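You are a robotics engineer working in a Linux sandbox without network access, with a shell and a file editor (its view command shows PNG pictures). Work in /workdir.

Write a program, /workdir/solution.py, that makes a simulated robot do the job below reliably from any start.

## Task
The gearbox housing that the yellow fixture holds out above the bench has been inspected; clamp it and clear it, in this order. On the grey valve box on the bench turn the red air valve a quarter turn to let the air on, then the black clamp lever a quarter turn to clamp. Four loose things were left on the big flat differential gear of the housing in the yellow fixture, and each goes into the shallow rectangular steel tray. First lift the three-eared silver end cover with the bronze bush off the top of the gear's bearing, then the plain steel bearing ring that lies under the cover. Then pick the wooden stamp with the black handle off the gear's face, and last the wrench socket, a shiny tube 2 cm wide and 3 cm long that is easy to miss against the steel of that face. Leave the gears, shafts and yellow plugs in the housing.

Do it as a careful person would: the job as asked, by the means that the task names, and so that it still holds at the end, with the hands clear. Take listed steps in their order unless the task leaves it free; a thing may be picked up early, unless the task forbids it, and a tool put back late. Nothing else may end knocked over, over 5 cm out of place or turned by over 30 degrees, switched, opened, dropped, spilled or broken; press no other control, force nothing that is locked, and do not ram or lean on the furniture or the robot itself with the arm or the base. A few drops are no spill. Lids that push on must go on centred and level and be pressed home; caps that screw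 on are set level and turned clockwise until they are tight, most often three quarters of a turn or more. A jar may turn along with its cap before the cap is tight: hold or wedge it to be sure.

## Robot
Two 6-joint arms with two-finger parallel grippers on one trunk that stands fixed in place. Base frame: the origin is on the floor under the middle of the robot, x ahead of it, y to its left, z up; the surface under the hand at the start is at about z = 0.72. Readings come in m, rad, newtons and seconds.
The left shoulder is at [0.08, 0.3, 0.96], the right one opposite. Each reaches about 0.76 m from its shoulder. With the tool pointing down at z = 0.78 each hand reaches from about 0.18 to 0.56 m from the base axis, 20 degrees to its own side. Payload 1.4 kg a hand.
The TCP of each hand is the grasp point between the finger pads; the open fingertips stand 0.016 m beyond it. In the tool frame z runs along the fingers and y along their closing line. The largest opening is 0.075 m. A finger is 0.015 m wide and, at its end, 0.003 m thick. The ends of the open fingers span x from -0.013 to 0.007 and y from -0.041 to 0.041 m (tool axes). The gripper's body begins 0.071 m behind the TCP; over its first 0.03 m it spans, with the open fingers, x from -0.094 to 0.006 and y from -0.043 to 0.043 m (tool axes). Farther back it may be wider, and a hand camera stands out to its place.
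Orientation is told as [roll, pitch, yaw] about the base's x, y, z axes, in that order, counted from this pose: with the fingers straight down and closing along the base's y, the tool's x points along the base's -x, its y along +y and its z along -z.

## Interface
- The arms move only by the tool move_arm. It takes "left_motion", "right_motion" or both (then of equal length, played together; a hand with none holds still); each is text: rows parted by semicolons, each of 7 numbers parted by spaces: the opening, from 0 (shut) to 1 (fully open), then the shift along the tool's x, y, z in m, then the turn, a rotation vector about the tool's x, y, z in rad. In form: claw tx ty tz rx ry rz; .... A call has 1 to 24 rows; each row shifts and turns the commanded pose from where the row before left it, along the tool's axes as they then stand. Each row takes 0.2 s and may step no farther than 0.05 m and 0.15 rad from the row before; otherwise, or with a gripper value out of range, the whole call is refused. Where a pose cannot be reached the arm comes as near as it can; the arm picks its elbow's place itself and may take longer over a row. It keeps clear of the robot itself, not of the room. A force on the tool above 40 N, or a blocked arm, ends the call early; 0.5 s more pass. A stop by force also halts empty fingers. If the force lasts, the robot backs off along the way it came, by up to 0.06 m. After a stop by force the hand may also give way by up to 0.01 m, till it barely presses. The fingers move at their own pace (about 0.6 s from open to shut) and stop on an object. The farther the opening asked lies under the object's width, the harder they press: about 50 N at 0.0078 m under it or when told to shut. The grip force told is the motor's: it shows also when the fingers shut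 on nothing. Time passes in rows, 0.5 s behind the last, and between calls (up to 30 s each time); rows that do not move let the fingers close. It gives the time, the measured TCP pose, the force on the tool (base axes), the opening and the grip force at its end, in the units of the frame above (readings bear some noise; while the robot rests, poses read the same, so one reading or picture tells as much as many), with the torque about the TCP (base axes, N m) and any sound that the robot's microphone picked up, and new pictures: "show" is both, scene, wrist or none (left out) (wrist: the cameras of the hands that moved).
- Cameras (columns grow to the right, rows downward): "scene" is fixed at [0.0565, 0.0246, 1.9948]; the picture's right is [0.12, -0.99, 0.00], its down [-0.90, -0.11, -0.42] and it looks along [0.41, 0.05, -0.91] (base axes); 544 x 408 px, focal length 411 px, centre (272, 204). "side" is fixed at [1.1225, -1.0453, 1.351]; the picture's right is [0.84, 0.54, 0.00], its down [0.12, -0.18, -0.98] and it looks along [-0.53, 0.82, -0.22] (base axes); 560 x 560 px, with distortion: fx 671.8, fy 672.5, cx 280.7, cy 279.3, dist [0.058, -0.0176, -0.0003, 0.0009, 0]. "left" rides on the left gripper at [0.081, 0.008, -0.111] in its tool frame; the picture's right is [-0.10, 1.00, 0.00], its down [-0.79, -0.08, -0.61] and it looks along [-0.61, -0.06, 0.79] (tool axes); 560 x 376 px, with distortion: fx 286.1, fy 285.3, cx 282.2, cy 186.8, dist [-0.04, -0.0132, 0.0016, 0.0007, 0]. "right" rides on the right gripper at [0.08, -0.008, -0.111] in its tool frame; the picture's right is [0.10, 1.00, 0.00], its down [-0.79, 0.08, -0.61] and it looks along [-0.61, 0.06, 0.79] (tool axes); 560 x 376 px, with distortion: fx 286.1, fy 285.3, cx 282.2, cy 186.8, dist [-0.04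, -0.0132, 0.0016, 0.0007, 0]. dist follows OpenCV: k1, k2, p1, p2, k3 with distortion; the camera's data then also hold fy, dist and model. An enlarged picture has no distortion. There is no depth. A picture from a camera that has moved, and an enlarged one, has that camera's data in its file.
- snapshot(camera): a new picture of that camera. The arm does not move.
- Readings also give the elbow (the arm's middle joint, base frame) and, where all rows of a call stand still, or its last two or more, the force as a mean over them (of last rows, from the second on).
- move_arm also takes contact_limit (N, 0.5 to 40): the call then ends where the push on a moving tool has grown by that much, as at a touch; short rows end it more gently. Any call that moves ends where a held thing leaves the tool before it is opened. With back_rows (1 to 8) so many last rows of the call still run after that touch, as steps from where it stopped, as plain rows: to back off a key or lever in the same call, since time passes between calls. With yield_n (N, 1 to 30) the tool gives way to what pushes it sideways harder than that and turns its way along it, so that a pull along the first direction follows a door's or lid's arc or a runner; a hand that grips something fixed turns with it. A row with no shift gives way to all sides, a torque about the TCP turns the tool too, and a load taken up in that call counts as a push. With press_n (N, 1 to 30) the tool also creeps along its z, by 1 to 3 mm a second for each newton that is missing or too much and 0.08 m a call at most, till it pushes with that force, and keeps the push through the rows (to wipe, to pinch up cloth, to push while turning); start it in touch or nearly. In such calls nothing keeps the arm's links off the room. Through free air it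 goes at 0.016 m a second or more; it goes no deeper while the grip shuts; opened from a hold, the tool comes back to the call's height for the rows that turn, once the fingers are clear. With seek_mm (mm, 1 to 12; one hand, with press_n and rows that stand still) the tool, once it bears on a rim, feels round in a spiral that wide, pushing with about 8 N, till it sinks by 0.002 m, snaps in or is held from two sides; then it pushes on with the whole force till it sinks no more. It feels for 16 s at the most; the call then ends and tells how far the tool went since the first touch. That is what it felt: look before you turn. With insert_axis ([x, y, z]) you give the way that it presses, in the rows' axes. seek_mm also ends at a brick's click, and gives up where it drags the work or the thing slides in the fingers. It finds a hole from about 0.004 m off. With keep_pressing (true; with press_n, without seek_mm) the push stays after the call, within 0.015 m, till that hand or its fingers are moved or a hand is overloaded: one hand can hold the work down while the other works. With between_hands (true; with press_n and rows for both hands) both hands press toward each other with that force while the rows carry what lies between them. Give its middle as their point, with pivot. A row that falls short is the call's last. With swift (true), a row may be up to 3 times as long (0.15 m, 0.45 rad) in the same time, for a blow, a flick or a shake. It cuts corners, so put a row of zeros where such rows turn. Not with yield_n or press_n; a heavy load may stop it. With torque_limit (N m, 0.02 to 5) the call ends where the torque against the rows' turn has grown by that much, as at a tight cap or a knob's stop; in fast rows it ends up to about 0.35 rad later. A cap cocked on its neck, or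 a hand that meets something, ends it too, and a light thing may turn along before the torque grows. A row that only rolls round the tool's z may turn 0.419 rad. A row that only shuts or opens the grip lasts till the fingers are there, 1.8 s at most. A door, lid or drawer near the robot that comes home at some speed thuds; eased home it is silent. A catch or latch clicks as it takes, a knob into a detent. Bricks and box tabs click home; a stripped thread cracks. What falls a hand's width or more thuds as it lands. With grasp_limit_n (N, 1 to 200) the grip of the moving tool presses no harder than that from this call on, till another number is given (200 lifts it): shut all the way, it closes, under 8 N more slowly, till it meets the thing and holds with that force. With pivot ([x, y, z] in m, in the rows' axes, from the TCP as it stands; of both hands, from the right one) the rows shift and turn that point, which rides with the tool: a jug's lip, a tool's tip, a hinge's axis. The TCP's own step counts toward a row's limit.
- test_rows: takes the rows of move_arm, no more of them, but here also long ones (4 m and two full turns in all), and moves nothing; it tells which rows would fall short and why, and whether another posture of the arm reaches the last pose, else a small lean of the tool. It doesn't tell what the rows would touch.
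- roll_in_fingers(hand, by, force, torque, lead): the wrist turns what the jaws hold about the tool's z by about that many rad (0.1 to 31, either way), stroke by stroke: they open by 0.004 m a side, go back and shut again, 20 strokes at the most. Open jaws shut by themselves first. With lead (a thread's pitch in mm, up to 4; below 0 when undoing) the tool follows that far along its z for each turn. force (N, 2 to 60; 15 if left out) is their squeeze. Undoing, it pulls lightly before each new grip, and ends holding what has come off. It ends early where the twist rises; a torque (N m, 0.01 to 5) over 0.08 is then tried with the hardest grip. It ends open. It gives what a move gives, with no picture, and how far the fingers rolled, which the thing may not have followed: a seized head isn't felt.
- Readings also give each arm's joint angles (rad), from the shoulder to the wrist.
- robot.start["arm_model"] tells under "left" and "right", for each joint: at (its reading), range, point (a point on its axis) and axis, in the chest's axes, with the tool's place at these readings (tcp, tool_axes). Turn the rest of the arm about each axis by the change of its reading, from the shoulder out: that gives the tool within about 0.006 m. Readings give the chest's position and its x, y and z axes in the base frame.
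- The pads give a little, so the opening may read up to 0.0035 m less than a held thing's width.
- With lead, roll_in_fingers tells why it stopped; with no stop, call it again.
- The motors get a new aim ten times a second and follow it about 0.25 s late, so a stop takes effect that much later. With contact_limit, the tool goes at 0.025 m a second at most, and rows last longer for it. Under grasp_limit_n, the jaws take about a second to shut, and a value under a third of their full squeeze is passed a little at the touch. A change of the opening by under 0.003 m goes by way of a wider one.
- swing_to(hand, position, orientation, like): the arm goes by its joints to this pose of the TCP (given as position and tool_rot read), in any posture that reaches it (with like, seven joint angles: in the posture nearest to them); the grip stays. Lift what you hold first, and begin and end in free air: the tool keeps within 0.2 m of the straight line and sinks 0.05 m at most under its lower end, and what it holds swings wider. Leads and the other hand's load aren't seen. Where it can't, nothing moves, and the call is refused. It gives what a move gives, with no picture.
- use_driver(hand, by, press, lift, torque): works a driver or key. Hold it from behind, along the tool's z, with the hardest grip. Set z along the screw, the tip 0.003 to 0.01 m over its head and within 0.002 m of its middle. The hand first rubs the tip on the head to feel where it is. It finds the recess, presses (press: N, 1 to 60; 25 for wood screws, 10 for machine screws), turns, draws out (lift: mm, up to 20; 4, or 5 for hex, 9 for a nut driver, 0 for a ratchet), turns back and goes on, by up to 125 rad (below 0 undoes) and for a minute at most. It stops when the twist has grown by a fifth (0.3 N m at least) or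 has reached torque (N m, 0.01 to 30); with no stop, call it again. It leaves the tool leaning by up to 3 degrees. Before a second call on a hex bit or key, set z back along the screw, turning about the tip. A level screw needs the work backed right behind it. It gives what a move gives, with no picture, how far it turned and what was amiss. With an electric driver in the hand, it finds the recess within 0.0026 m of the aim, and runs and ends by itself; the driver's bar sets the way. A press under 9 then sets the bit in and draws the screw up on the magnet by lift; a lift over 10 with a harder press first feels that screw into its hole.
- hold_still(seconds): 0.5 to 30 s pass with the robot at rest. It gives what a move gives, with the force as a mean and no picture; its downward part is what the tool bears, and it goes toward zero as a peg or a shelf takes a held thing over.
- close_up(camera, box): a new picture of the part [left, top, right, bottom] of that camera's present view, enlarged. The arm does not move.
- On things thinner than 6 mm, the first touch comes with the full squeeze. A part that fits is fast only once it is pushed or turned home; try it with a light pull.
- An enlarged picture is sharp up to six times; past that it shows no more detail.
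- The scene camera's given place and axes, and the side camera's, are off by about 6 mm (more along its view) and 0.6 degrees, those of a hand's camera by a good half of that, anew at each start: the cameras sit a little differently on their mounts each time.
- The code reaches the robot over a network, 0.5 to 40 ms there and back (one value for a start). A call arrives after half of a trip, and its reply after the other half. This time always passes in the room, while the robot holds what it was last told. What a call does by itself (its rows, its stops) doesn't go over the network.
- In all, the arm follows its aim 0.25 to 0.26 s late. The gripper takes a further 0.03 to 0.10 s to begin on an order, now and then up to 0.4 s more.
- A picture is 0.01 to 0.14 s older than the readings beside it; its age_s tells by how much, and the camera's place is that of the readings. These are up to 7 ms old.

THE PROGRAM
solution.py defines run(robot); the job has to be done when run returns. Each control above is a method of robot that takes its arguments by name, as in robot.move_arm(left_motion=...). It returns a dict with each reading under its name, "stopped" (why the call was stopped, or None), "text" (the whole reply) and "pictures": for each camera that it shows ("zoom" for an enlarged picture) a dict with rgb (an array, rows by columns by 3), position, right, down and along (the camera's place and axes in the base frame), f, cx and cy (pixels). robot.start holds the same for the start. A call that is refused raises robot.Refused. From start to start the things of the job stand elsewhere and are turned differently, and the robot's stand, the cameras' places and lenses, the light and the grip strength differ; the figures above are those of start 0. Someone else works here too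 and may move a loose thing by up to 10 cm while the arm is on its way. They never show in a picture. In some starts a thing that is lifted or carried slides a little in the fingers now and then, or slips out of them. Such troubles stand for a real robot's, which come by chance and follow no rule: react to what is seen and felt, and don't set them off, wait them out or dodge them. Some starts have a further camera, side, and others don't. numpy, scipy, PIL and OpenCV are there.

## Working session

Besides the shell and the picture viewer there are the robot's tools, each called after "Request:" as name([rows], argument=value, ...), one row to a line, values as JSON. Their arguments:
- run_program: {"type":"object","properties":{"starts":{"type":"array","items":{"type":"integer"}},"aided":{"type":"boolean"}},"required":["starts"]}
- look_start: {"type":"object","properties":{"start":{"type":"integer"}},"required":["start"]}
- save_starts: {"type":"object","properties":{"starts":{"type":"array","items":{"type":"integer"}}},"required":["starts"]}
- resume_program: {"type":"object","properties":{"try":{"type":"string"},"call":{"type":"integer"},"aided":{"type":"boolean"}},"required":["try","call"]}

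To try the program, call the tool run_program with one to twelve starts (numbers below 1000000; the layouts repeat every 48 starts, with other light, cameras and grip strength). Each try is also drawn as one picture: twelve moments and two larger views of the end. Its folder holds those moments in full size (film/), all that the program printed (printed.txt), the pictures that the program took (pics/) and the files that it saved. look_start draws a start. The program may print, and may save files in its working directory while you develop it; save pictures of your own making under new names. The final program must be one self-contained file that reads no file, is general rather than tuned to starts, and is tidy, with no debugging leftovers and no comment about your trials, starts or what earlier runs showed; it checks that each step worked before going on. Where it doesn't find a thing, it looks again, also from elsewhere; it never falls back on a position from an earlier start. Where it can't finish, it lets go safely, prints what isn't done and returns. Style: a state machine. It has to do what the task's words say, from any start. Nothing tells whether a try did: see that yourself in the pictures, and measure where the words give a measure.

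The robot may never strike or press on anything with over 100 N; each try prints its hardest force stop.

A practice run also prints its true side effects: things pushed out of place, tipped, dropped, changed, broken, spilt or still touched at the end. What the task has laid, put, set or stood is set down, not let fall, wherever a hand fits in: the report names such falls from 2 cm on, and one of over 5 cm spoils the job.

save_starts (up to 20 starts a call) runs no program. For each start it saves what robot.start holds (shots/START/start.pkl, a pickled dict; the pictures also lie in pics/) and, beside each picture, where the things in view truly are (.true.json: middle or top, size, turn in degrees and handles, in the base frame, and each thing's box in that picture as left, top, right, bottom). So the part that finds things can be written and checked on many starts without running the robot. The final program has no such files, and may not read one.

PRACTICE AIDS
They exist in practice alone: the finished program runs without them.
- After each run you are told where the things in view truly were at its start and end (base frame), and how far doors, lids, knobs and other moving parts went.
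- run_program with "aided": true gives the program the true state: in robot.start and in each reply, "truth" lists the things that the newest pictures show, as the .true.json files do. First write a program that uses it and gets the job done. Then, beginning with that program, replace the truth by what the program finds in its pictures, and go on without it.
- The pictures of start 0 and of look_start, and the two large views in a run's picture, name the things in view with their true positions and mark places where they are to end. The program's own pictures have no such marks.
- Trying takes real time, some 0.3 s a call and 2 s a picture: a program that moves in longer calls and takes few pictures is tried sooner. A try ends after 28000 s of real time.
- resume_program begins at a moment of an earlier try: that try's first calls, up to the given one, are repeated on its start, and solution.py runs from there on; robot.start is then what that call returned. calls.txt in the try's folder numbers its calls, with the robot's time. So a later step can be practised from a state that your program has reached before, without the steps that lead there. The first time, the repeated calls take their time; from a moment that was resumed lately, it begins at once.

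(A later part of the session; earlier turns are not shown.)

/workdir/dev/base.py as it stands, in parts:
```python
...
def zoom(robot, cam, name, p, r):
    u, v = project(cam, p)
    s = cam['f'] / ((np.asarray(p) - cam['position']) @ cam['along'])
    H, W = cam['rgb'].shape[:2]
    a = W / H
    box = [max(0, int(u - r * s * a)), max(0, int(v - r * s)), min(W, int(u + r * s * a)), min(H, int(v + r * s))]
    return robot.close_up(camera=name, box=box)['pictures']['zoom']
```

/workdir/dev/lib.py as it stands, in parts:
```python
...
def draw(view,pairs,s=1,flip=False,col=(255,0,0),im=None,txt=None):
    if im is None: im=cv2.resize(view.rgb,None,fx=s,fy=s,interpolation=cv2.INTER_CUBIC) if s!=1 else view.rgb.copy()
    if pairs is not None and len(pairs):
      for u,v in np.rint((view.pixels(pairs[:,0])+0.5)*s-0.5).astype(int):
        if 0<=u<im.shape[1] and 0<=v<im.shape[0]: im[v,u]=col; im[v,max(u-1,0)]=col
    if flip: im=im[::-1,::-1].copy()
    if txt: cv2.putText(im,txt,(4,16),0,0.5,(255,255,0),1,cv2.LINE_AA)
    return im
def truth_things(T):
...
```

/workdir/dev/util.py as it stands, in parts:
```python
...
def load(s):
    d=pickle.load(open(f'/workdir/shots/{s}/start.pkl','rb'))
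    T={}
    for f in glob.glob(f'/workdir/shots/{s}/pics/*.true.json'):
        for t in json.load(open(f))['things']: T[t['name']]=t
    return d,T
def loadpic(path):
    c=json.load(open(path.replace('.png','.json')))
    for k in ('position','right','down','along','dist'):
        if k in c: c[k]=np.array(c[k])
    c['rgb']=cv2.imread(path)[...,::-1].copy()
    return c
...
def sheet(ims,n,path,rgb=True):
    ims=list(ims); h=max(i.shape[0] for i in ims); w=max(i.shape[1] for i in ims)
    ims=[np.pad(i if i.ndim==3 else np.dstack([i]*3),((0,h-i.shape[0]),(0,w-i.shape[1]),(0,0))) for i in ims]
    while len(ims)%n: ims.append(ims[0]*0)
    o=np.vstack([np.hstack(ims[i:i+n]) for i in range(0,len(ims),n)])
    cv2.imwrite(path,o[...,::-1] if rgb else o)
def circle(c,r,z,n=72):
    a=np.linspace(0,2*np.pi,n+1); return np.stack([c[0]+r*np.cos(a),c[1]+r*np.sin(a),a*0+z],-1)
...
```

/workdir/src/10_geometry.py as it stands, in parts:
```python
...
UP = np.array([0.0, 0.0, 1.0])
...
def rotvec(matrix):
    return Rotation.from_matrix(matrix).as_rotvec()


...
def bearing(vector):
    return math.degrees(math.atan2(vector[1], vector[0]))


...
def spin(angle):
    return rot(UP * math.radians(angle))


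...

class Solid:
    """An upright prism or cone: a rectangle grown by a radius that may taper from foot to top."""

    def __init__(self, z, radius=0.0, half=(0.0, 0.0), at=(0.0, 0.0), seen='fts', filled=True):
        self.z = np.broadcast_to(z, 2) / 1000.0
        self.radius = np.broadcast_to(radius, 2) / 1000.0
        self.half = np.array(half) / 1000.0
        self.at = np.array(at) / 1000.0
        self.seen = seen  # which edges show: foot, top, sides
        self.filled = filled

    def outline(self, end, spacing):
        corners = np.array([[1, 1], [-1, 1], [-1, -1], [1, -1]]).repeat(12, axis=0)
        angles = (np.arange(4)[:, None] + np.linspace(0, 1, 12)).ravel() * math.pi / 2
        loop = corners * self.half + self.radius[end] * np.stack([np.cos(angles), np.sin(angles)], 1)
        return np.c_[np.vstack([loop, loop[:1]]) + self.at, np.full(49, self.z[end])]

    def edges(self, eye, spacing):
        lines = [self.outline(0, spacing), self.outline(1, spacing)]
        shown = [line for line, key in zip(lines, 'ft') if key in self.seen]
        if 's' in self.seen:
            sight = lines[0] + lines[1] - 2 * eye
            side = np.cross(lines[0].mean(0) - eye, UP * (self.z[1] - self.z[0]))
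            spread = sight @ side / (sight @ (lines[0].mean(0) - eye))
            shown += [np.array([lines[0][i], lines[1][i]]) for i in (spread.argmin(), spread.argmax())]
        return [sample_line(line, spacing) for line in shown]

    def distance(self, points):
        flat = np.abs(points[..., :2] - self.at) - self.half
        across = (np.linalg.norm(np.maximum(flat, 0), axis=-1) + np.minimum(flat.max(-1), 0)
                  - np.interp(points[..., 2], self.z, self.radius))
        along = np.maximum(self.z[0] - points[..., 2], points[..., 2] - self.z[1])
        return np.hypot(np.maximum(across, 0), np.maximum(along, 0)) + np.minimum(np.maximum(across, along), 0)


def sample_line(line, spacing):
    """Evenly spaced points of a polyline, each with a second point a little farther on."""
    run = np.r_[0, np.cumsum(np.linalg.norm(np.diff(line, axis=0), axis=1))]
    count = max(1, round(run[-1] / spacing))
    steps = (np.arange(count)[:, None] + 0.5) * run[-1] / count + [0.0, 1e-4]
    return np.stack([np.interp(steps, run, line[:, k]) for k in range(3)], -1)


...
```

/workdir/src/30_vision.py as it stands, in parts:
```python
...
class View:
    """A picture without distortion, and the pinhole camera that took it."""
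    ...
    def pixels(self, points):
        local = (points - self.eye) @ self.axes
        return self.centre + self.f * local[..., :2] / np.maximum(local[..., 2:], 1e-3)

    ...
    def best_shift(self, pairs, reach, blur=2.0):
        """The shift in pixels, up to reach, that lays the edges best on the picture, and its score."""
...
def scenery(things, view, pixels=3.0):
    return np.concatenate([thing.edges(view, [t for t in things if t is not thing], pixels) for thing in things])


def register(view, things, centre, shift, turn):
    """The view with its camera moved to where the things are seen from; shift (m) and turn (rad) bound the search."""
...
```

View /tmp/v/a.png

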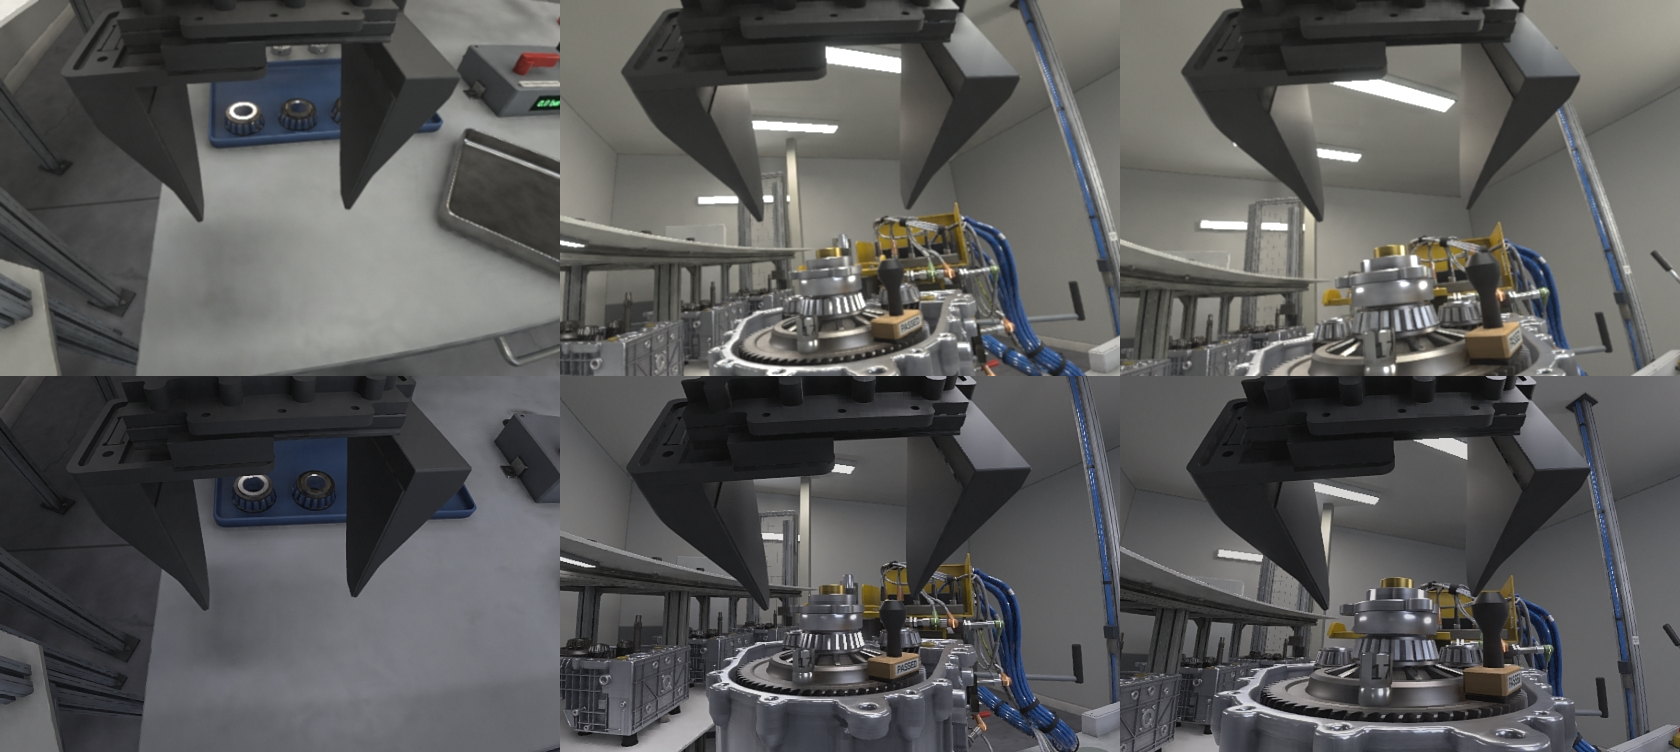

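```bash
cd /workdir/dev; cat > e4.py <<'E'
def run(robot):
    T={t['name']:t for t in robot.start['truth']}
    P=robot.start['pictures']
    g=np.array(T['bearing outer ring']['centre'])
    for cam in ('side','scene'):
        for p,r in ((g+[-0.02,0,-0.02],0.085),(g+[0,0,-0.05],0.16),(np.array(T['red air valve']['pivot'])+[0.02,-0.08,0],0.14)):
            try: zoom(robot,P[cam],cam,p,r)
            except Exception as e: print(e)
E
cat base.py e4.py > ../solution.py
python -c "
from lib import *
for s in range(48):
    d,T=load(s); c=d['pictures']['side']; g=np.array(T['bearing outer ring']['centre']); e=np.array(c['position'])-g
    print(s,np.round(e,2),round(c['f']),end=' | ')
"
```

```text
0 [ 0.5  -1.29  0.14] 672 | 1 [ 0.43 -0.89  0.13] 453 | 2 [-0.73 -1.43  0.19] 703 | 3 [ 0.58 -1.27  0.15] 643 | 4 [ 0.52 -1.32  0.16] 690 | 5 [ 0.52 -1.21  0.36] 642 | 6 [-0.08 -1.14  0.17] 436 | 7 [ 0.43 -0.99  0.07] 499 | 8 [-0.23 -1.52  0.19] 640 | 9 [ 0.53 -1.31  0.12] 680 | 10 [ 0.54 -1.32  0.09] 648 | 11 [ 0.49 -1.33  0.17] 648 | 12 [ 0.31 -1.38  0.22] 654 | 13 [ 0.52 -1.31  0.15] 690 | 14 [-0.7  -1.41  0.27] 718 | 15 [-0.62 -1.52  0.1 ] 741 | 16 [ 0.36 -1.39  0.25] 676 | 17 [ 0.53 -1.21  0.31] 641 | 18 [-0.17 -1.18  0.09] 463 | 19 [-1.16 -1.4   0.18] 741 | 20 [ 0.29 -1.02  0.19] 468 | 21 [-0.61 -1.08  0.17] 541 | 22 [ 0.32 -1.37  0.27] 618 | 23 [-0.45 -1.45  0.33] 706 | 24 [ 0.6  -1.14  0.35] 639 | 25 [ 0.22 -1.43  0.16] 679 | 26 [-0.48 -1.45  0.33] 673 | 27 [-0.22 -1.2   0.08] 463 | 28 [-0.37 -1.87  0.36] 741 | 29 [ 0.43 -0.85  0.21] 448 | 30 [ 0.52 -1.33  0.15] 645 | 31 [ 0.32 -0.97  0.15] 452 | 32 [-0.24 -1.17  0.21] 444 | 33 [ 0.55 -1.23  0.22] 650 | 34 [ 0.29 -1.07  0.04] 457 | 35 [ 0.48 -1.36  0.28] 675 | 36 [-0.29 -1.53  0.12] 685 | 37 [-0.08 -1.46  0.34] 667 |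 38 [ 0.44 -0.86  0.17] 449 | 39 [ 0.52 -1.27  0.18] 666 | 40 [ 0.31 -1.03  0.1 ] 474 | 41 [ 0.18 -1.04  0.2 ] 452 | 42 [ 0.55 -1.22  0.26] 649 | 43 [-0.51 -1.44  0.36] 703 | 44 [-0.22 -1.52  0.19] 667 | 45 [ 0.47 -1.25  0.41] 648 | 46 [ 0.46 -0.81  0.28] 456 | 47 [-0.3  -1.51  0.24] 651 | 
```

Request:
run_program(starts=[0,15,34], aided=true)

```text
start 0: the program ran to its end; ended at 0 s after 6 calls; force stops 0; side effects: none; picture: runs/010_start0/film.png
truly, at the start (base frame, m): red air valve middle [0.58, -0.146, 0.794], turned to 0.0 degrees (shut 0.0, open 90.0); black clamp lever middle [0.596, -0.255, 0.794], turned to 90.0 degrees (shut 0.0, open 90.0); bearing end cover middle [0.63, 0.246, 1.227], turned -90.0 degrees; steel drip tray middle [0.365, -0.03, 0.732], turned -38.0 degrees; bearing outer ring middle [0.627, 0.249, 1.209], turned -90.0 degrees; inspection stamp middle [0.558, 0.208, 1.195], turned -59.0 degrees; socket middle [0.565, 0.29, 1.175], turned -90.0 degrees; taper roller bearing middle [0.56, 0.31, 0.735], turned -90.0 degrees; taper roller bearing middle [0.56, 0.23, 0.735], turned -60.0 degrees; taper roller bearing middle [0.56, 0.15, 0.735], turned -30.0 degrees; blue parts tray middle [0.61, 0.19, 0.729], turned -90.0 degrees; plugs drawer middle [0.386, -0.07, 0.597], slid to 0.0 (shut 0.0, open 0.36); taper roller bearing middle [0.56, 0.07, 0.735], turned 0.0 degrees; bolts drawer middle [0.386, -0.57, 0.597], slid to 0.0 (shut 0.0, open 0.36); differential gear middle [0.627, 0.249, 1.111], turned -39.0 degrees; gauge plunger middle [0.64, -0.63, 0.801], slid to -0.0 (shut 0.0, open 0.037)
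truly, at the end (base frame, m): red air valve middle [0.58, -0.146, 0.794], turned to 0.0 degrees (shut 0.0, open 90.0); black clamp lever middle [0.596, -0.255, 0.794], turned to 90.0 degrees (shut 0.0, open 90.0); bearing end cover middle [0.63, 0.246, 1.227], turned -90.0 degrees; steel drip tray middle [0.365, -0.03, 0.732], turned -38.0 degrees; bearing outer ring middle [0.627, 0.249, 1.209], turned -90.0 degrees; inspection stamp middle [0.558, 0.208, 1.195], turned -59.0 degrees; socket middle [0.565, 0.29, 1.175], turned -90.0 degrees; taper roller bearing middle [0.56, 0.31, 0.735], turned -90.0 degrees; taper roller bearing middle [0.56, 0.23, 0.735], turned -60.0 degrees; taper roller bearing middle [0.56, 0.15, 0.735], turned -30.0 degrees; blue parts tray middle [0.61, 0.19, 0.729], turned -90.0 degrees; plugs drawer middle [0.386, -0.07, 0.597], slid to 0.0 (shut 0.0, open 0.36); taper roller bearing middle [0.56, 0.07, 0.735], turned 0.0 degrees; bolts drawer middle [0.386, -0.57, 0.597], slid to 0.0 (shut 0.0, open 0.36); differential gear middle [0.627, 0.249, 1.111], turned -39.0 degrees; gauge plunger middle [0.64, -0.63, 0.801], slid to -0.0 (shut 0.0, open 0.037)
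truly, parts that move: red air valve turns from 0 (shut) to 90 (open) degrees: 0 at the start, 0 to 0 on the way, 0 at the end; black clamp lever turns from 0 (shut) to 90 (open) degrees: 90 at the start, 90 to 90 on the way, 90 at the end; plugs drawer slides from 0 (shut) to 360 (open) mm: 0 at the start, 0 to 0 on the way, 0 at the end; bolts drawer slides from 0 (shut) to 360 (open) mm: 0 at the start, 0 to 0 on the way, 0 at the end; gauge plunger slides from 0 (shut) to 37 (open) mm: -0 at the start, -0 to -0 on the way, -0 at the end

start 15: the program ran to its end; ended at 0 s after 6 calls; force stops 0; side effects: none; picture: runs/010_start15/film.png
truly, at the start (base frame, m): red air valve middle [0.63, -0.096, 0.794], turned to 0.0 degrees (shut 0.0, open 90.0); black clamp lever middle [0.646, -0.205, 0.794], turned to 90.0 degrees (shut 0.0, open 90.0); bearing end cover middle [0.68, 0.296, 1.227], turned -90.0 degrees; steel drip tray middle [0.373, 0.033, 0.732], turned 17.0 degrees; bearing outer ring middle [0.677, 0.299, 1.209], turned -90.0 degrees; inspection stamp middle [0.608, 0.258, 1.195], turned -59.0 degrees; socket middle [0.615, 0.34, 1.175], turned -90.0 degrees; taper roller bearing middle [0.61, 0.28, 0.735], turned -60.0 degrees; taper roller bearing middle [0.61, 0.36, 0.735], turned -90.0 degrees; taper roller bearing middle [0.61, 0.2, 0.735], turned -30.0 degrees; blue parts tray middle [0.66, 0.24, 0.729], turned -90.0 degrees; taper roller bearing middle [0.61, 0.12, 0.735], turned 0.0 degrees; bolts drawer middle [0.436, -0.52, 0.597], slid to 0.0 (shut 0.0, open 0.36); differential gear middle [0.677, 0.299, 1.111], turned -39.0 degrees; gauge power key middle [0.678, -0.58, 0.855], slid to -0.0 (shut 0.0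, open 0.002); plugs drawer middle [0.436, -0.02, 0.597], slid to 0.0 (shut 0.0, open 0.36)
truly, at the end (base frame, m): red air valve middle [0.63, -0.096, 0.794], turned to 0.0 degrees (shut 0.0, open 90.0); black clamp lever middle [0.646, -0.205, 0.794], turned to 90.0 degrees (shut 0.0, open 90.0); bearing end cover middle [0.68, 0.296, 1.227], turned -90.0 degrees; steel drip tray middle [0.373, 0.033, 0.732], turned 17.0 degrees; bearing outer ring middle [0.677, 0.299, 1.209], turned -90.0 degrees; inspection stamp middle [0.608, 0.258, 1.195], turned -59.0 degrees; socket middle [0.615, 0.34, 1.175], turned -90.0 degrees; taper roller bearing middle [0.61, 0.28, 0.735], turned -60.0 degrees; taper roller bearing middle [0.61, 0.36, 0.735], turned -90.0 degrees; taper roller bearing middle [0.61, 0.2, 0.735], turned -30.0 degrees; blue parts tray middle [0.66, 0.24, 0.729], turned -90.0 degrees; taper roller bearing middle [0.61, 0.12, 0.735], turned 0.0 degrees; bolts drawer middle [0.436, -0.52, 0.597], slid to 0.0 (shut 0.0, open 0.36); differential gear middle [0.677, 0.299, 1.111], turned -39.0 degrees; gauge power key middle [0.678, -0.58, 0.855], slid to -0.0 (shut 0.0, open 0.002); plugs drawer middle [0.436, -0.02, 0.597], slid to 0.0 (shut 0.0, open 0.36)
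truly, parts that move: red air valve turns from 0 (shut) to 90 (open) degrees: 0 at the start, 0 to 0 on the way, 0 at the end; black clamp lever turns from 0 (shut) to 90 (open) degrees: 90 at the start, 90 to 90 on the way, 90 at the end; bolts drawer slides from 0 (shut) to 360 (open) mm: 0 at the start, 0 to 0 on the way, 0 at the end; gauge power key slides from 0 (shut) to 2 (open) mm: -0 at the start, -0 to -0 on the way, -0 at the end; plugs drawer slides from 0 (shut) to 360 (open) mm: 0 at the start, 0 to 0 on the way, 0 at the end

start 34: the program ran to its end; ended at 0 s after 6 calls; force stops 0; side effects: none; picture: runs/010_start34/film.png
truly, at the start (base frame, m): red air valve middle [0.58, -0.096, 0.794], turned to 0.0 degrees (shut 0.0, open 90.0); black clamp lever middle [0.596, -0.205, 0.794], turned to 90.0 degrees (shut 0.0, open 90.0); bearing end cover middle [0.63, 0.296, 1.227], turned -90.0 degrees; steel drip tray middle [0.376, -0.155, 0.732], turned -155.0 degrees; bearing outer ring middle [0.627, 0.299, 1.209], turned -90.0 degrees; inspection stamp middle [0.558, 0.258, 1.195], turned -59.0 degrees; socket middle [0.565, 0.34, 1.175], turned -90.0 degrees; taper roller bearing middle [0.56, 0.28, 0.735], turned -60.0 degrees; taper roller bearing middle [0.56, 0.36, 0.735], turned -90.0 degrees; taper roller bearing middle [0.56, 0.2, 0.735], turned -30.0 degrees; taper roller bearing middle [0.56, 0.12, 0.735], turned 0.0 degrees; blue parts tray middle [0.61, 0.24, 0.729], turned -90.0 degrees; gauge plunger middle [0.64, -0.58, 0.801], slid to -0.0 (shut 0.0, open 0.037); differential gear middle [0.627, 0.299, 1.111], turned -39.0 degrees; plugs drawer middle [0.386, -0.02, 0.597], slid to 0.0 (shut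 0.0, open 0.36); short-pinion output shaft middle [0.682, 0.185, 1.082], turned -22.0 degrees
truly, at the end (base frame, m): red air valve middle [0.58, -0.096, 0.794], turned to 0.0 degrees (shut 0.0, open 90.0); black clamp lever middle [0.596, -0.205, 0.794], turned to 90.0 degrees (shut 0.0, open 90.0); bearing end cover middle [0.63, 0.296, 1.227], turned -90.0 degrees; steel drip tray middle [0.376, -0.155, 0.732], turned -155.0 degrees; bearing outer ring middle [0.627, 0.299, 1.209], turned -90.0 degrees; inspection stamp middle [0.558, 0.258, 1.195], turned -59.0 degrees; socket middle [0.565, 0.34, 1.175], turned -90.0 degrees; taper roller bearing middle [0.56, 0.28, 0.735], turned -60.0 degrees; taper roller bearing middle [0.56, 0.36, 0.735], turned -90.0 degrees; taper roller bearing middle [0.56, 0.2, 0.735], turned -30.0 degrees; taper roller bearing middle [0.56, 0.12, 0.735], turned 0.0 degrees; blue parts tray middle [0.61, 0.24, 0.729], turned -90.0 degrees; gauge plunger middle [0.64, -0.58, 0.801], slid to -0.0 (shut 0.0, open 0.037); differential gear middle [0.627, 0.299, 1.111], turned -39.0 degrees; plugs drawer middle [0.386, -0.02, 0.597], slid to 0.0 (shut 0.0, open 0.36); short-pinion output shaft middle [0.682, 0.185, 1.082], turned -22.0 degrees
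truly, parts that move: red air valve turns from 0 (shut) to 90 (open) degrees: 0 at the start, 0 to 0 on the way, 0 at the end; black clamp lever turns from 0 (shut) to 90 (open) degrees: 90 at the start, 90 to 90 on the way, 90 at the end; gauge plunger slides from 0 (shut) to 37 (open) mm: -0 at the start, -0 to -0 on the way, -0 at the end; plugs drawer slides from 0 (shut) to 360 (open) mm: 0 at the start, 0 to 0 on the way, 0 at the end
```

```bash
cd /workdir/dev; cat > t2.py <<'E'
from lib import *
ims=[]
for s in (15,34):
    d,T=load(s); W=truth_things(T); things=[W[k] for k in ('gear','ring','cover','stamp','socket')]
    x=sorted(glob.glob(f'../runs/010_start{s}/pics/*_zoom.png'))[0]
    v=View(loadpic(x)); print(v.size,v.f)
    pairs=scenery(things[1:4],v,3)
    sh,sc=v.best_shift(pairs,80); v.centre=v.centre+sh; print(sh,sc)
    g=W['gear'].at; e=(v.eye-g)*[1,1,0]; e/=np.linalg.norm(e); r=np.cross(UP,e)
    k=6; U,Z=np.meshgrid(np.arange(-130*k,130*k)/k/1000,np.arange(95*k,-35*k,-1)/k/1000)
    uv=v.pixels(g+U[...,None]*r+Z[...,None]*UP).astype(np.float32)
    im=cv2.remap(v.rgb,uv[...,0],uv[...,1],cv2.INTER_CUBIC)
    for u in range(-130,130,10):
        for z in range(-30,95,10):
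            cv2.circle(im,((u+130)*k,(95-z)*k),1,(255,0,0),-1)
    for u in range(-120,130,20): cv2.putText(im,str(u),((u+130)*k-10,14),0,0.45,(255,255,0),1)
    for z in range(-30,95,10): cv2.putText(im,str(z),(2,(95-z)*k+4),0,0.45,(255,255,0),1)
    ims.append(im); print('elev',np.degrees(np.arcsin((v.eye-g)[2]/np.linalg.norm(v.eye-g))), 'dir',bearing(e))
sheet(ims,1,'/tmp/v/a.png')
E
python t2.py
```

```text
[560 560] 5330.1
[ 4. -2.] 0.4160342060302264
elev 5.225526873204569 dir -112.19024644829574
[560 560] 3500.2
[-2.  6.] 0.3480552397927882
elev 4.532811757196189 dir -74.94475422756224
```

View /tmp/v/a.png

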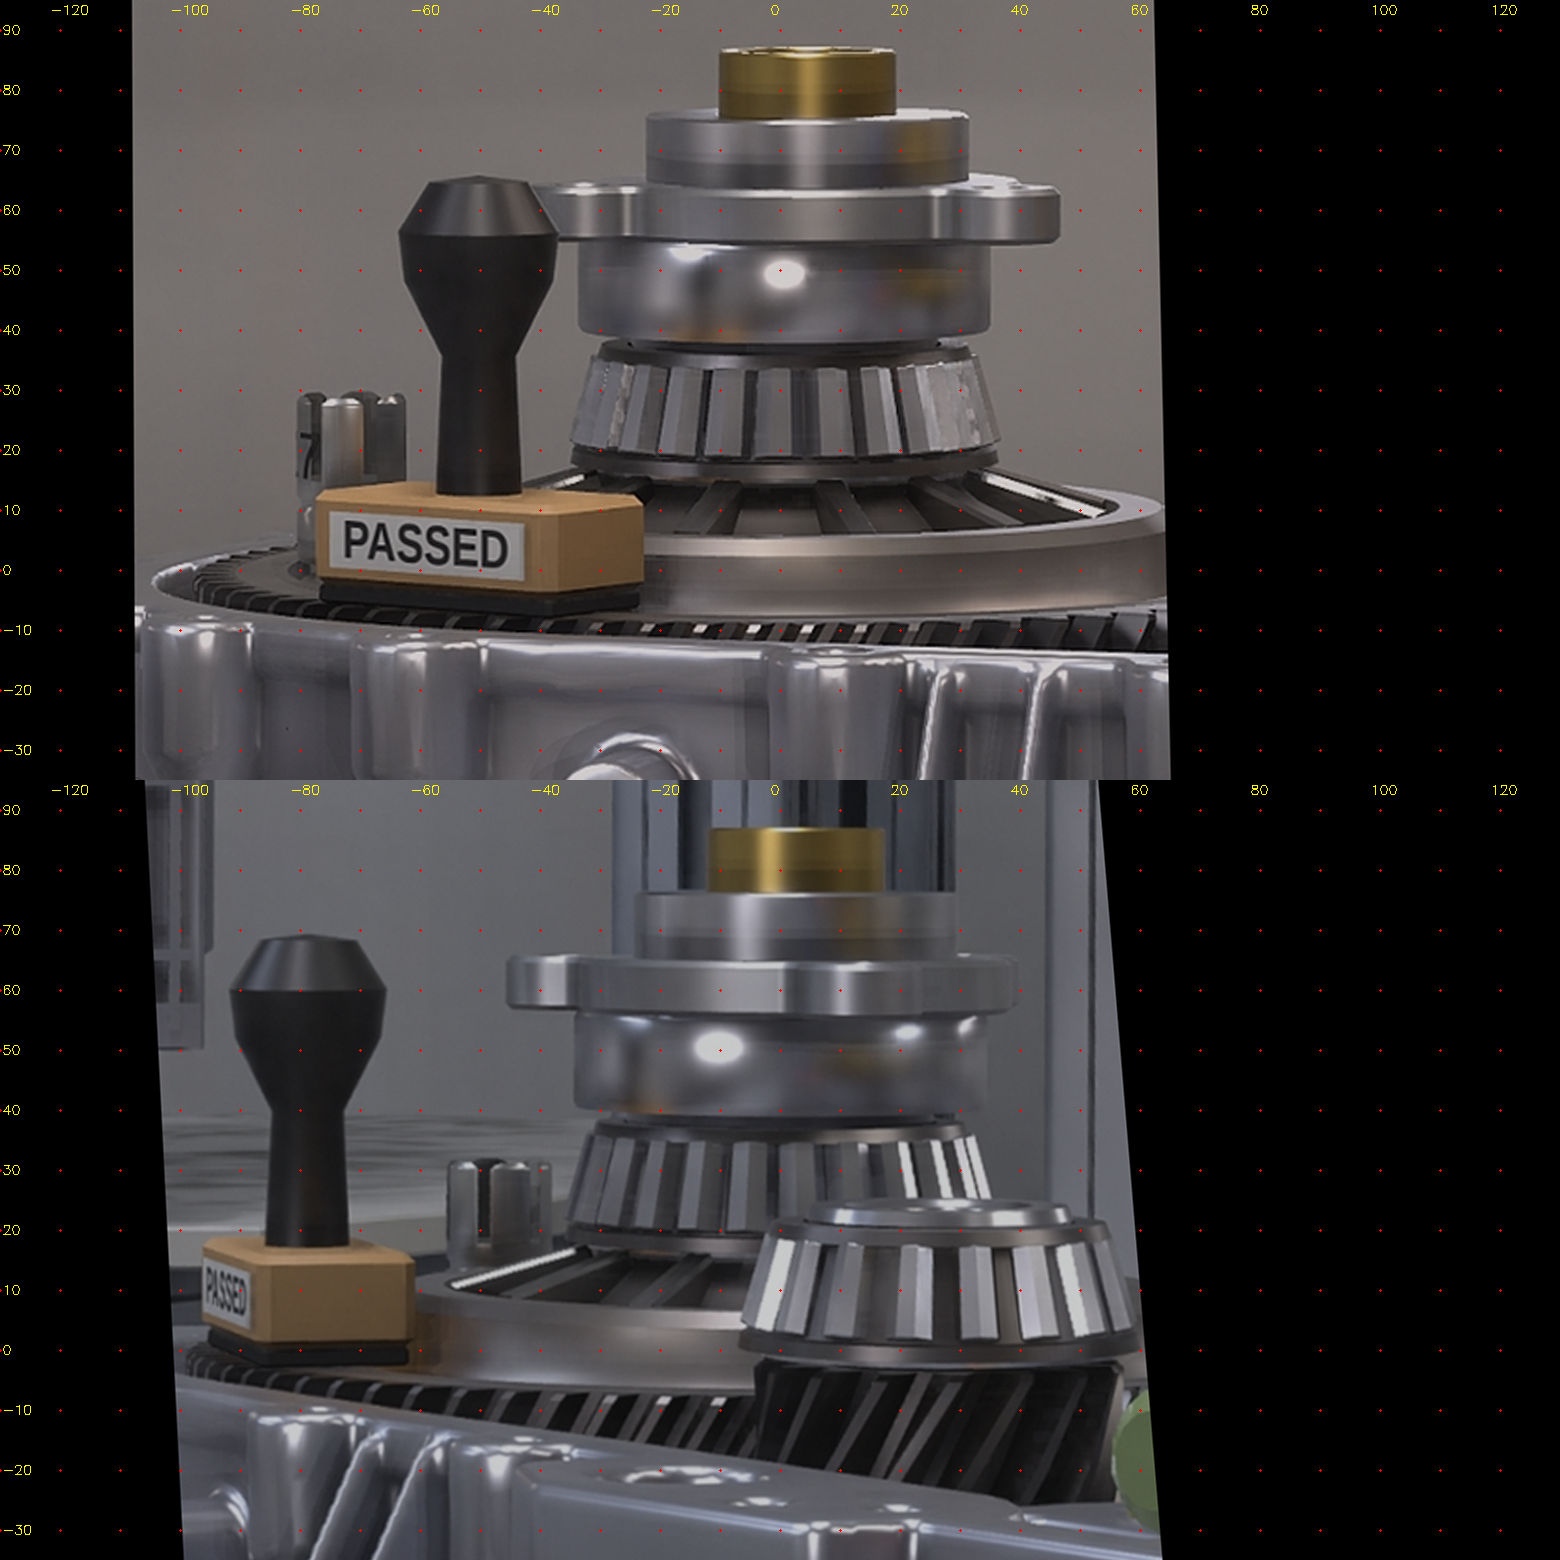

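```bash
cd /workdir/dev; cat > t3.py <<'E'
from lib import *
ims=[]
for s in (15,34):
    d,T=load(s); W=truth_things(T); things=[W[k] for k in ('gear','ring','cover','stamp','socket')]
    x=sorted(glob.glob(f'../runs/010_start{s}/pics/*_zoom.png'))[4]
    v=View(loadpic(x)); print(v.size,v.f,v.eye)
    pairs=scenery(things[1:4],v,3)
    sh,sc=v.best_shift(pairs,80); v.centre=v.centre+sh; print(sh,sc)
    g=W['gear'].at
    k=3; Y,X=np.meshgrid(np.arange(150*k,-170*k,-1)/k/1000,np.arange(160*k,-160*k,-1)/k/1000)
    uv=v.pixels(g+np.stack([X,Y,X*0-0.003],-1)).astype(np.float32)
    im=cv2.remap(v.rgb,uv[...,0],uv[...,1],cv2.INTER_CUBIC)
    for y in range(-160,160,20):
        for x in range(-160,160,20):
            cv2.circle(im,((150-y)*k,(160-x)*k),1,(255,0,0),-1)
    for y in range(-160,160,40): cv2.putText(im,str(y),((150-y)*k-10,14),0,0.45,(255,255,0),1)
    for x in range(-160,160,40): cv2.putText(im,str(x),(2,(160-x)*k+4),0,0.45,(255,255,0),1)
    ims.append(im)
sheet(ims,2,'/tmp/v/a.png')
E
python t3.py
```

```text
[544 408] 1277.3 [0.1495 0.085  2.0371]
[-6.  4.] 0.3892663564029241
[544 408] 1088.9 [0.6415 0.1266 2.0332]
[2. 6.] 0.5040857488458806
```

View /tmp/v/a.png

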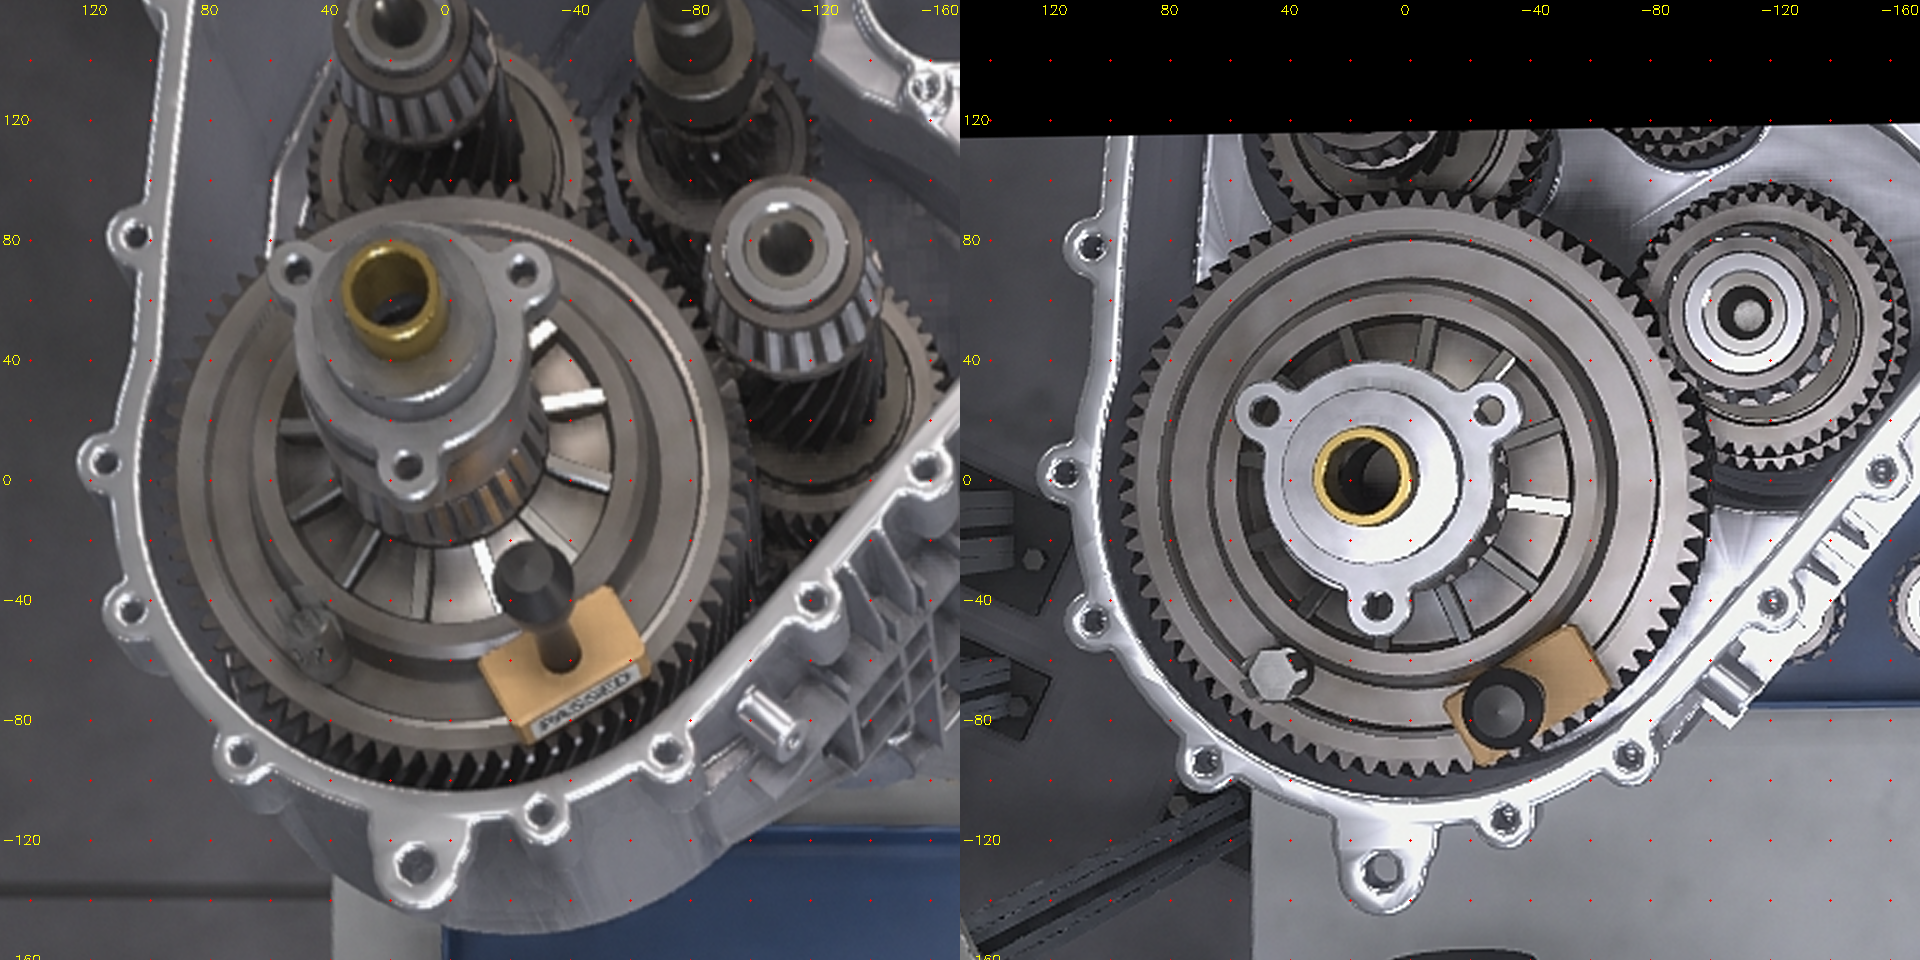

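```bash
cd /workdir; python - <<'E'
import re
s=open('src/10_geometry.py').read()
a=s.index('class Solid'); b=s.index('def sample_line')
s=s[:a]+'''class Solid:
    """An upright prism or cone, in millimetres: a rectangle grown by a radius that may taper from foot to top.

    `seen` names the edges that show in pictures: foot, top, sides."""

    def __init__(self, z, radius=0.0, half=(0.0, 0.0), at=(0.0, 0.0), seen='fts', filled=True, turn=0.0, arc=(0, 360)):
        self.z = np.broadcast_to(z, 2) / 1000.0
        self.radius = np.broadcast_to(radius, 2) / 1000.0
        self.half, self.at = np.array(half) / 1000.0, np.array(at) / 1000.0
        self.seen, self.filled, self.axes = seen, filled, spin(turn)[:2, :2]
        angles = np.radians(np.linspace(*arc, 73) + 0.01)
        rays = np.stack([np.cos(angles), np.sin(angles)], 1)
        self.loops = [np.c_[(np.sign(rays) * self.half + radius * rays) @ self.axes.T + self.at, np.full(73, height)]
                      for radius, height in zip(self.radius, self.z)]

    def edges(self, eye, spacing):
        foot, top = self.loops
        shown = [line for line, key in zip(self.loops, 'ft') if key in self.seen]
        if 's' in self.seen:
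            sight, middle = foot + top - 2 * eye, foot.mean(0) - eye
            spread = sight @ np.cross(middle, UP) / (sight @ middle)
            shown += [np.array([foot[i], top[i]]) for i in (spread.argmin(), spread.argmax())]
        return [sample_line(line, spacing) for line in shown]

    def distance(self, points):
        flat = np.abs((points[..., :2] - self.at) @ self.axes) - self.half
        x, y, z = flat[..., 0], flat[..., 1], points[..., 2]
        across = (np.hypot(np.maximum(x, 0), np.maximum(y, 0)) + np.minimum(np.maximum(x, y), 0)
                  - np.interp(z, self.z, self.radius))
        along = np.maximum(self.z[0] - z, z - self.z[1])
        return np.hypot(np.maximum(across, 0), np.maximum(along, 0)) + np.minimum(np.maximum(across, along), 0)


'''+s[b:]
open('src/10_geometry.py','w').write(s)
E
cat > src/20_shapes.py <<'E'


# ---------------------------------------------------------------- shapes, in millimetres

def mark(z, radius=0.0, half=(0, 0), at=(0, 0), **more):
    """An outline that shows in pictures and takes no room."""
    return Solid(z, radius, half, at, seen='t', filled=False, **more)


BENCH_Z = 0.72
FACE_Z = 1.161
BOX_HEIGHT = 0.055
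SEAT = 0.040

GEAR = [Solid((-30, 0), 92, seen='t'), mark(0, 82), Solid((-1, 9), (65, 62), seen='t'), mark(9, 55),
        Solid((17, 20), 35.5, seen='fs'), Solid((20, 36), (35.5, 31), seen='ts'), Solid((9, 40), 27, seen='')]
BOLTS = [(78, 106), (4, 115), (-46, 105), (-93, 68), (-113, -32), (-92, -74), (-41, -122), (3, -158)]
HOUSING = ([Solid((-190, -2), 111, seen=''), Solid((-14, -2), 15, (12, 0), (-117, 9), seen='', turn=-4),
            mark(-2, 104, arc=(90, 215)), mark(-2, 7, at=(-130, 9)), mark(-2, 15, at=(-129, 9), arc=(85, 265)),
            Solid((-190, -2), 1, (85, 30), (-9, -111), seen='', turn=-42),
            Solid((-30, 30), 31, at=(55, -114), seen=''), Solid((-30, 26), 31, at=(131, 12), seen='')]
           + [mark(-2, 4.5, at=bolt) for bolt in BOLTS]
           + [mark(-2, 9.5, at=bolt, arc=bearing(bolt) + np.array([-80, 80])) for bolt in BOLTS]
           + [Solid((-30, -2), 9.5, at=bolt, seen='') for bolt in BOLTS])
RING = [Solid((0, 16), 34.3)]
COVER = [Solid((0, 9), 35), Solid((9, 20), 27), Solid((20, 31), 14.7)]
STAMP = [Solid((0, 3.5), 0, (24, 12), seen='f'), Solid((3.5, 18), 1, (24, 12)), Solid((18, 41), (7, 6.2), seen='s'),
         Solid((41, 54), (6.2, 12.3), seen='s'), Solid((54, 60), (12.3, 13), seen='s'),
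         Solid((60, 68), (13, 8.3), seen='ts')]
SOCKET = [Solid((0, 28), 9.5)]
TRAY = [Solid((0, 25), 12, (73, 93), filled=False, seen='t'), mark(2, 6, (73, 93))]
VALVE_BOX = [Solid((-55, 0), 1, (69, 124), (25, -90)), mark(0, 0, (7, 40), (-32, -20)), mark(0, 0, (7, 45), (-32, -150)),
             Solid((-38, -14), 0, (0, 70), (-45.5, -90), filled=False)]
LEVER = [Solid((0, 22), 11, seen='fs'), Solid((14, 34), 1, (35, 5), (26, 0))]
E
cd dev; cat > t1.py <<'E'
from lib import *
ims=[]
for s in (0,2,6,8,34):
    d,T=load(s); W=truth_things(T); things=[W[k] for k in ('gear','ring','cover','stamp','socket')]
    for x in sorted(glob.glob(f'../runs/009_start{s}/pics/*_left.png'))[1:4]:
        v=View(loadpic(x)); t=time.time()
        w,sc=register(v,things,W['gear'].at+UP*0.03,0.035,0.12)
        print(s,x[-12:],'%.2f'%sc,((w.eye-v.eye)*1000).round(1),np.degrees(rotvec(w.axes@v.axes.T)).round(1),'%.1fs'%(time.time()-t),flush=True)
        ims.append(draw(w,scenery(things,w),s=2,flip=True)[330:,240:880])
sheet(ims,3,'/tmp/v/a.png')
E
python t1.py
```

```text
0 005_left.png 0.39 [-6.5  3.4 -1. ] [ 0.9  1.2 -1.2] 5.8s
0 008_left.png 0.36 [-5.6  2.6 -6.7] [ 0.3  0.3 -0.8] 6.8s
0 010_left.png 0.31 [-10.    1.8  -4.2] [1.7 0.6 1.5] 8.2s
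2 005_left.png 0.41 [ 7.   2.1 -4. ] [ 1.5  3.3 -0.4] 4.8s
2 008_left.png 0.39 [ 8.9  1.  -9. ] [ 0.8  2.6 -0.3] 7.9s
2 010_left.png 0.21 [  0.2   2.  -23.7] [-0.6 -0.8  2.7] 8.6s
6 005_left.png 0.28 [  6.3  17.2 -27.8] [-3.8  1.6 -4.3] 4.9s
6 008_left.png 0.18 [-32.1 -20.  -39.5] [-5.  -0.3  6.7] 6.9s
6 010_left.png 0.16 [  3.7  -4.4 -41.4] [-5.4 -4.5  0.9] 10.5s
8 005_left.png 0.17 [-31.1  -1.5 -73.9] [-6.3 -0.6  1.5] 5.0s
8 008_left.png 0.12 [ -2.3  15.9 -80.7] [-13.8  -6.6  -1.5] 6.6s
8 010_left.png 0.12 [-23.8 -41.3 -58.3] [-0.5 -8.7  6.1] 9.5s
34 005_left.png 0.37 [-7.1 -2.4 -3.2] [-3.6  3.1  0.2] 4.8s
34 008_left.png 0.32 [-6.  -0.3 -9.9] [-4.6  2.8 -0.4] 6.2s
34 010_left.png 0.26 [-13.2  -3.4 -27.1] [-4.3 -2.   2. ] 8.4s
```

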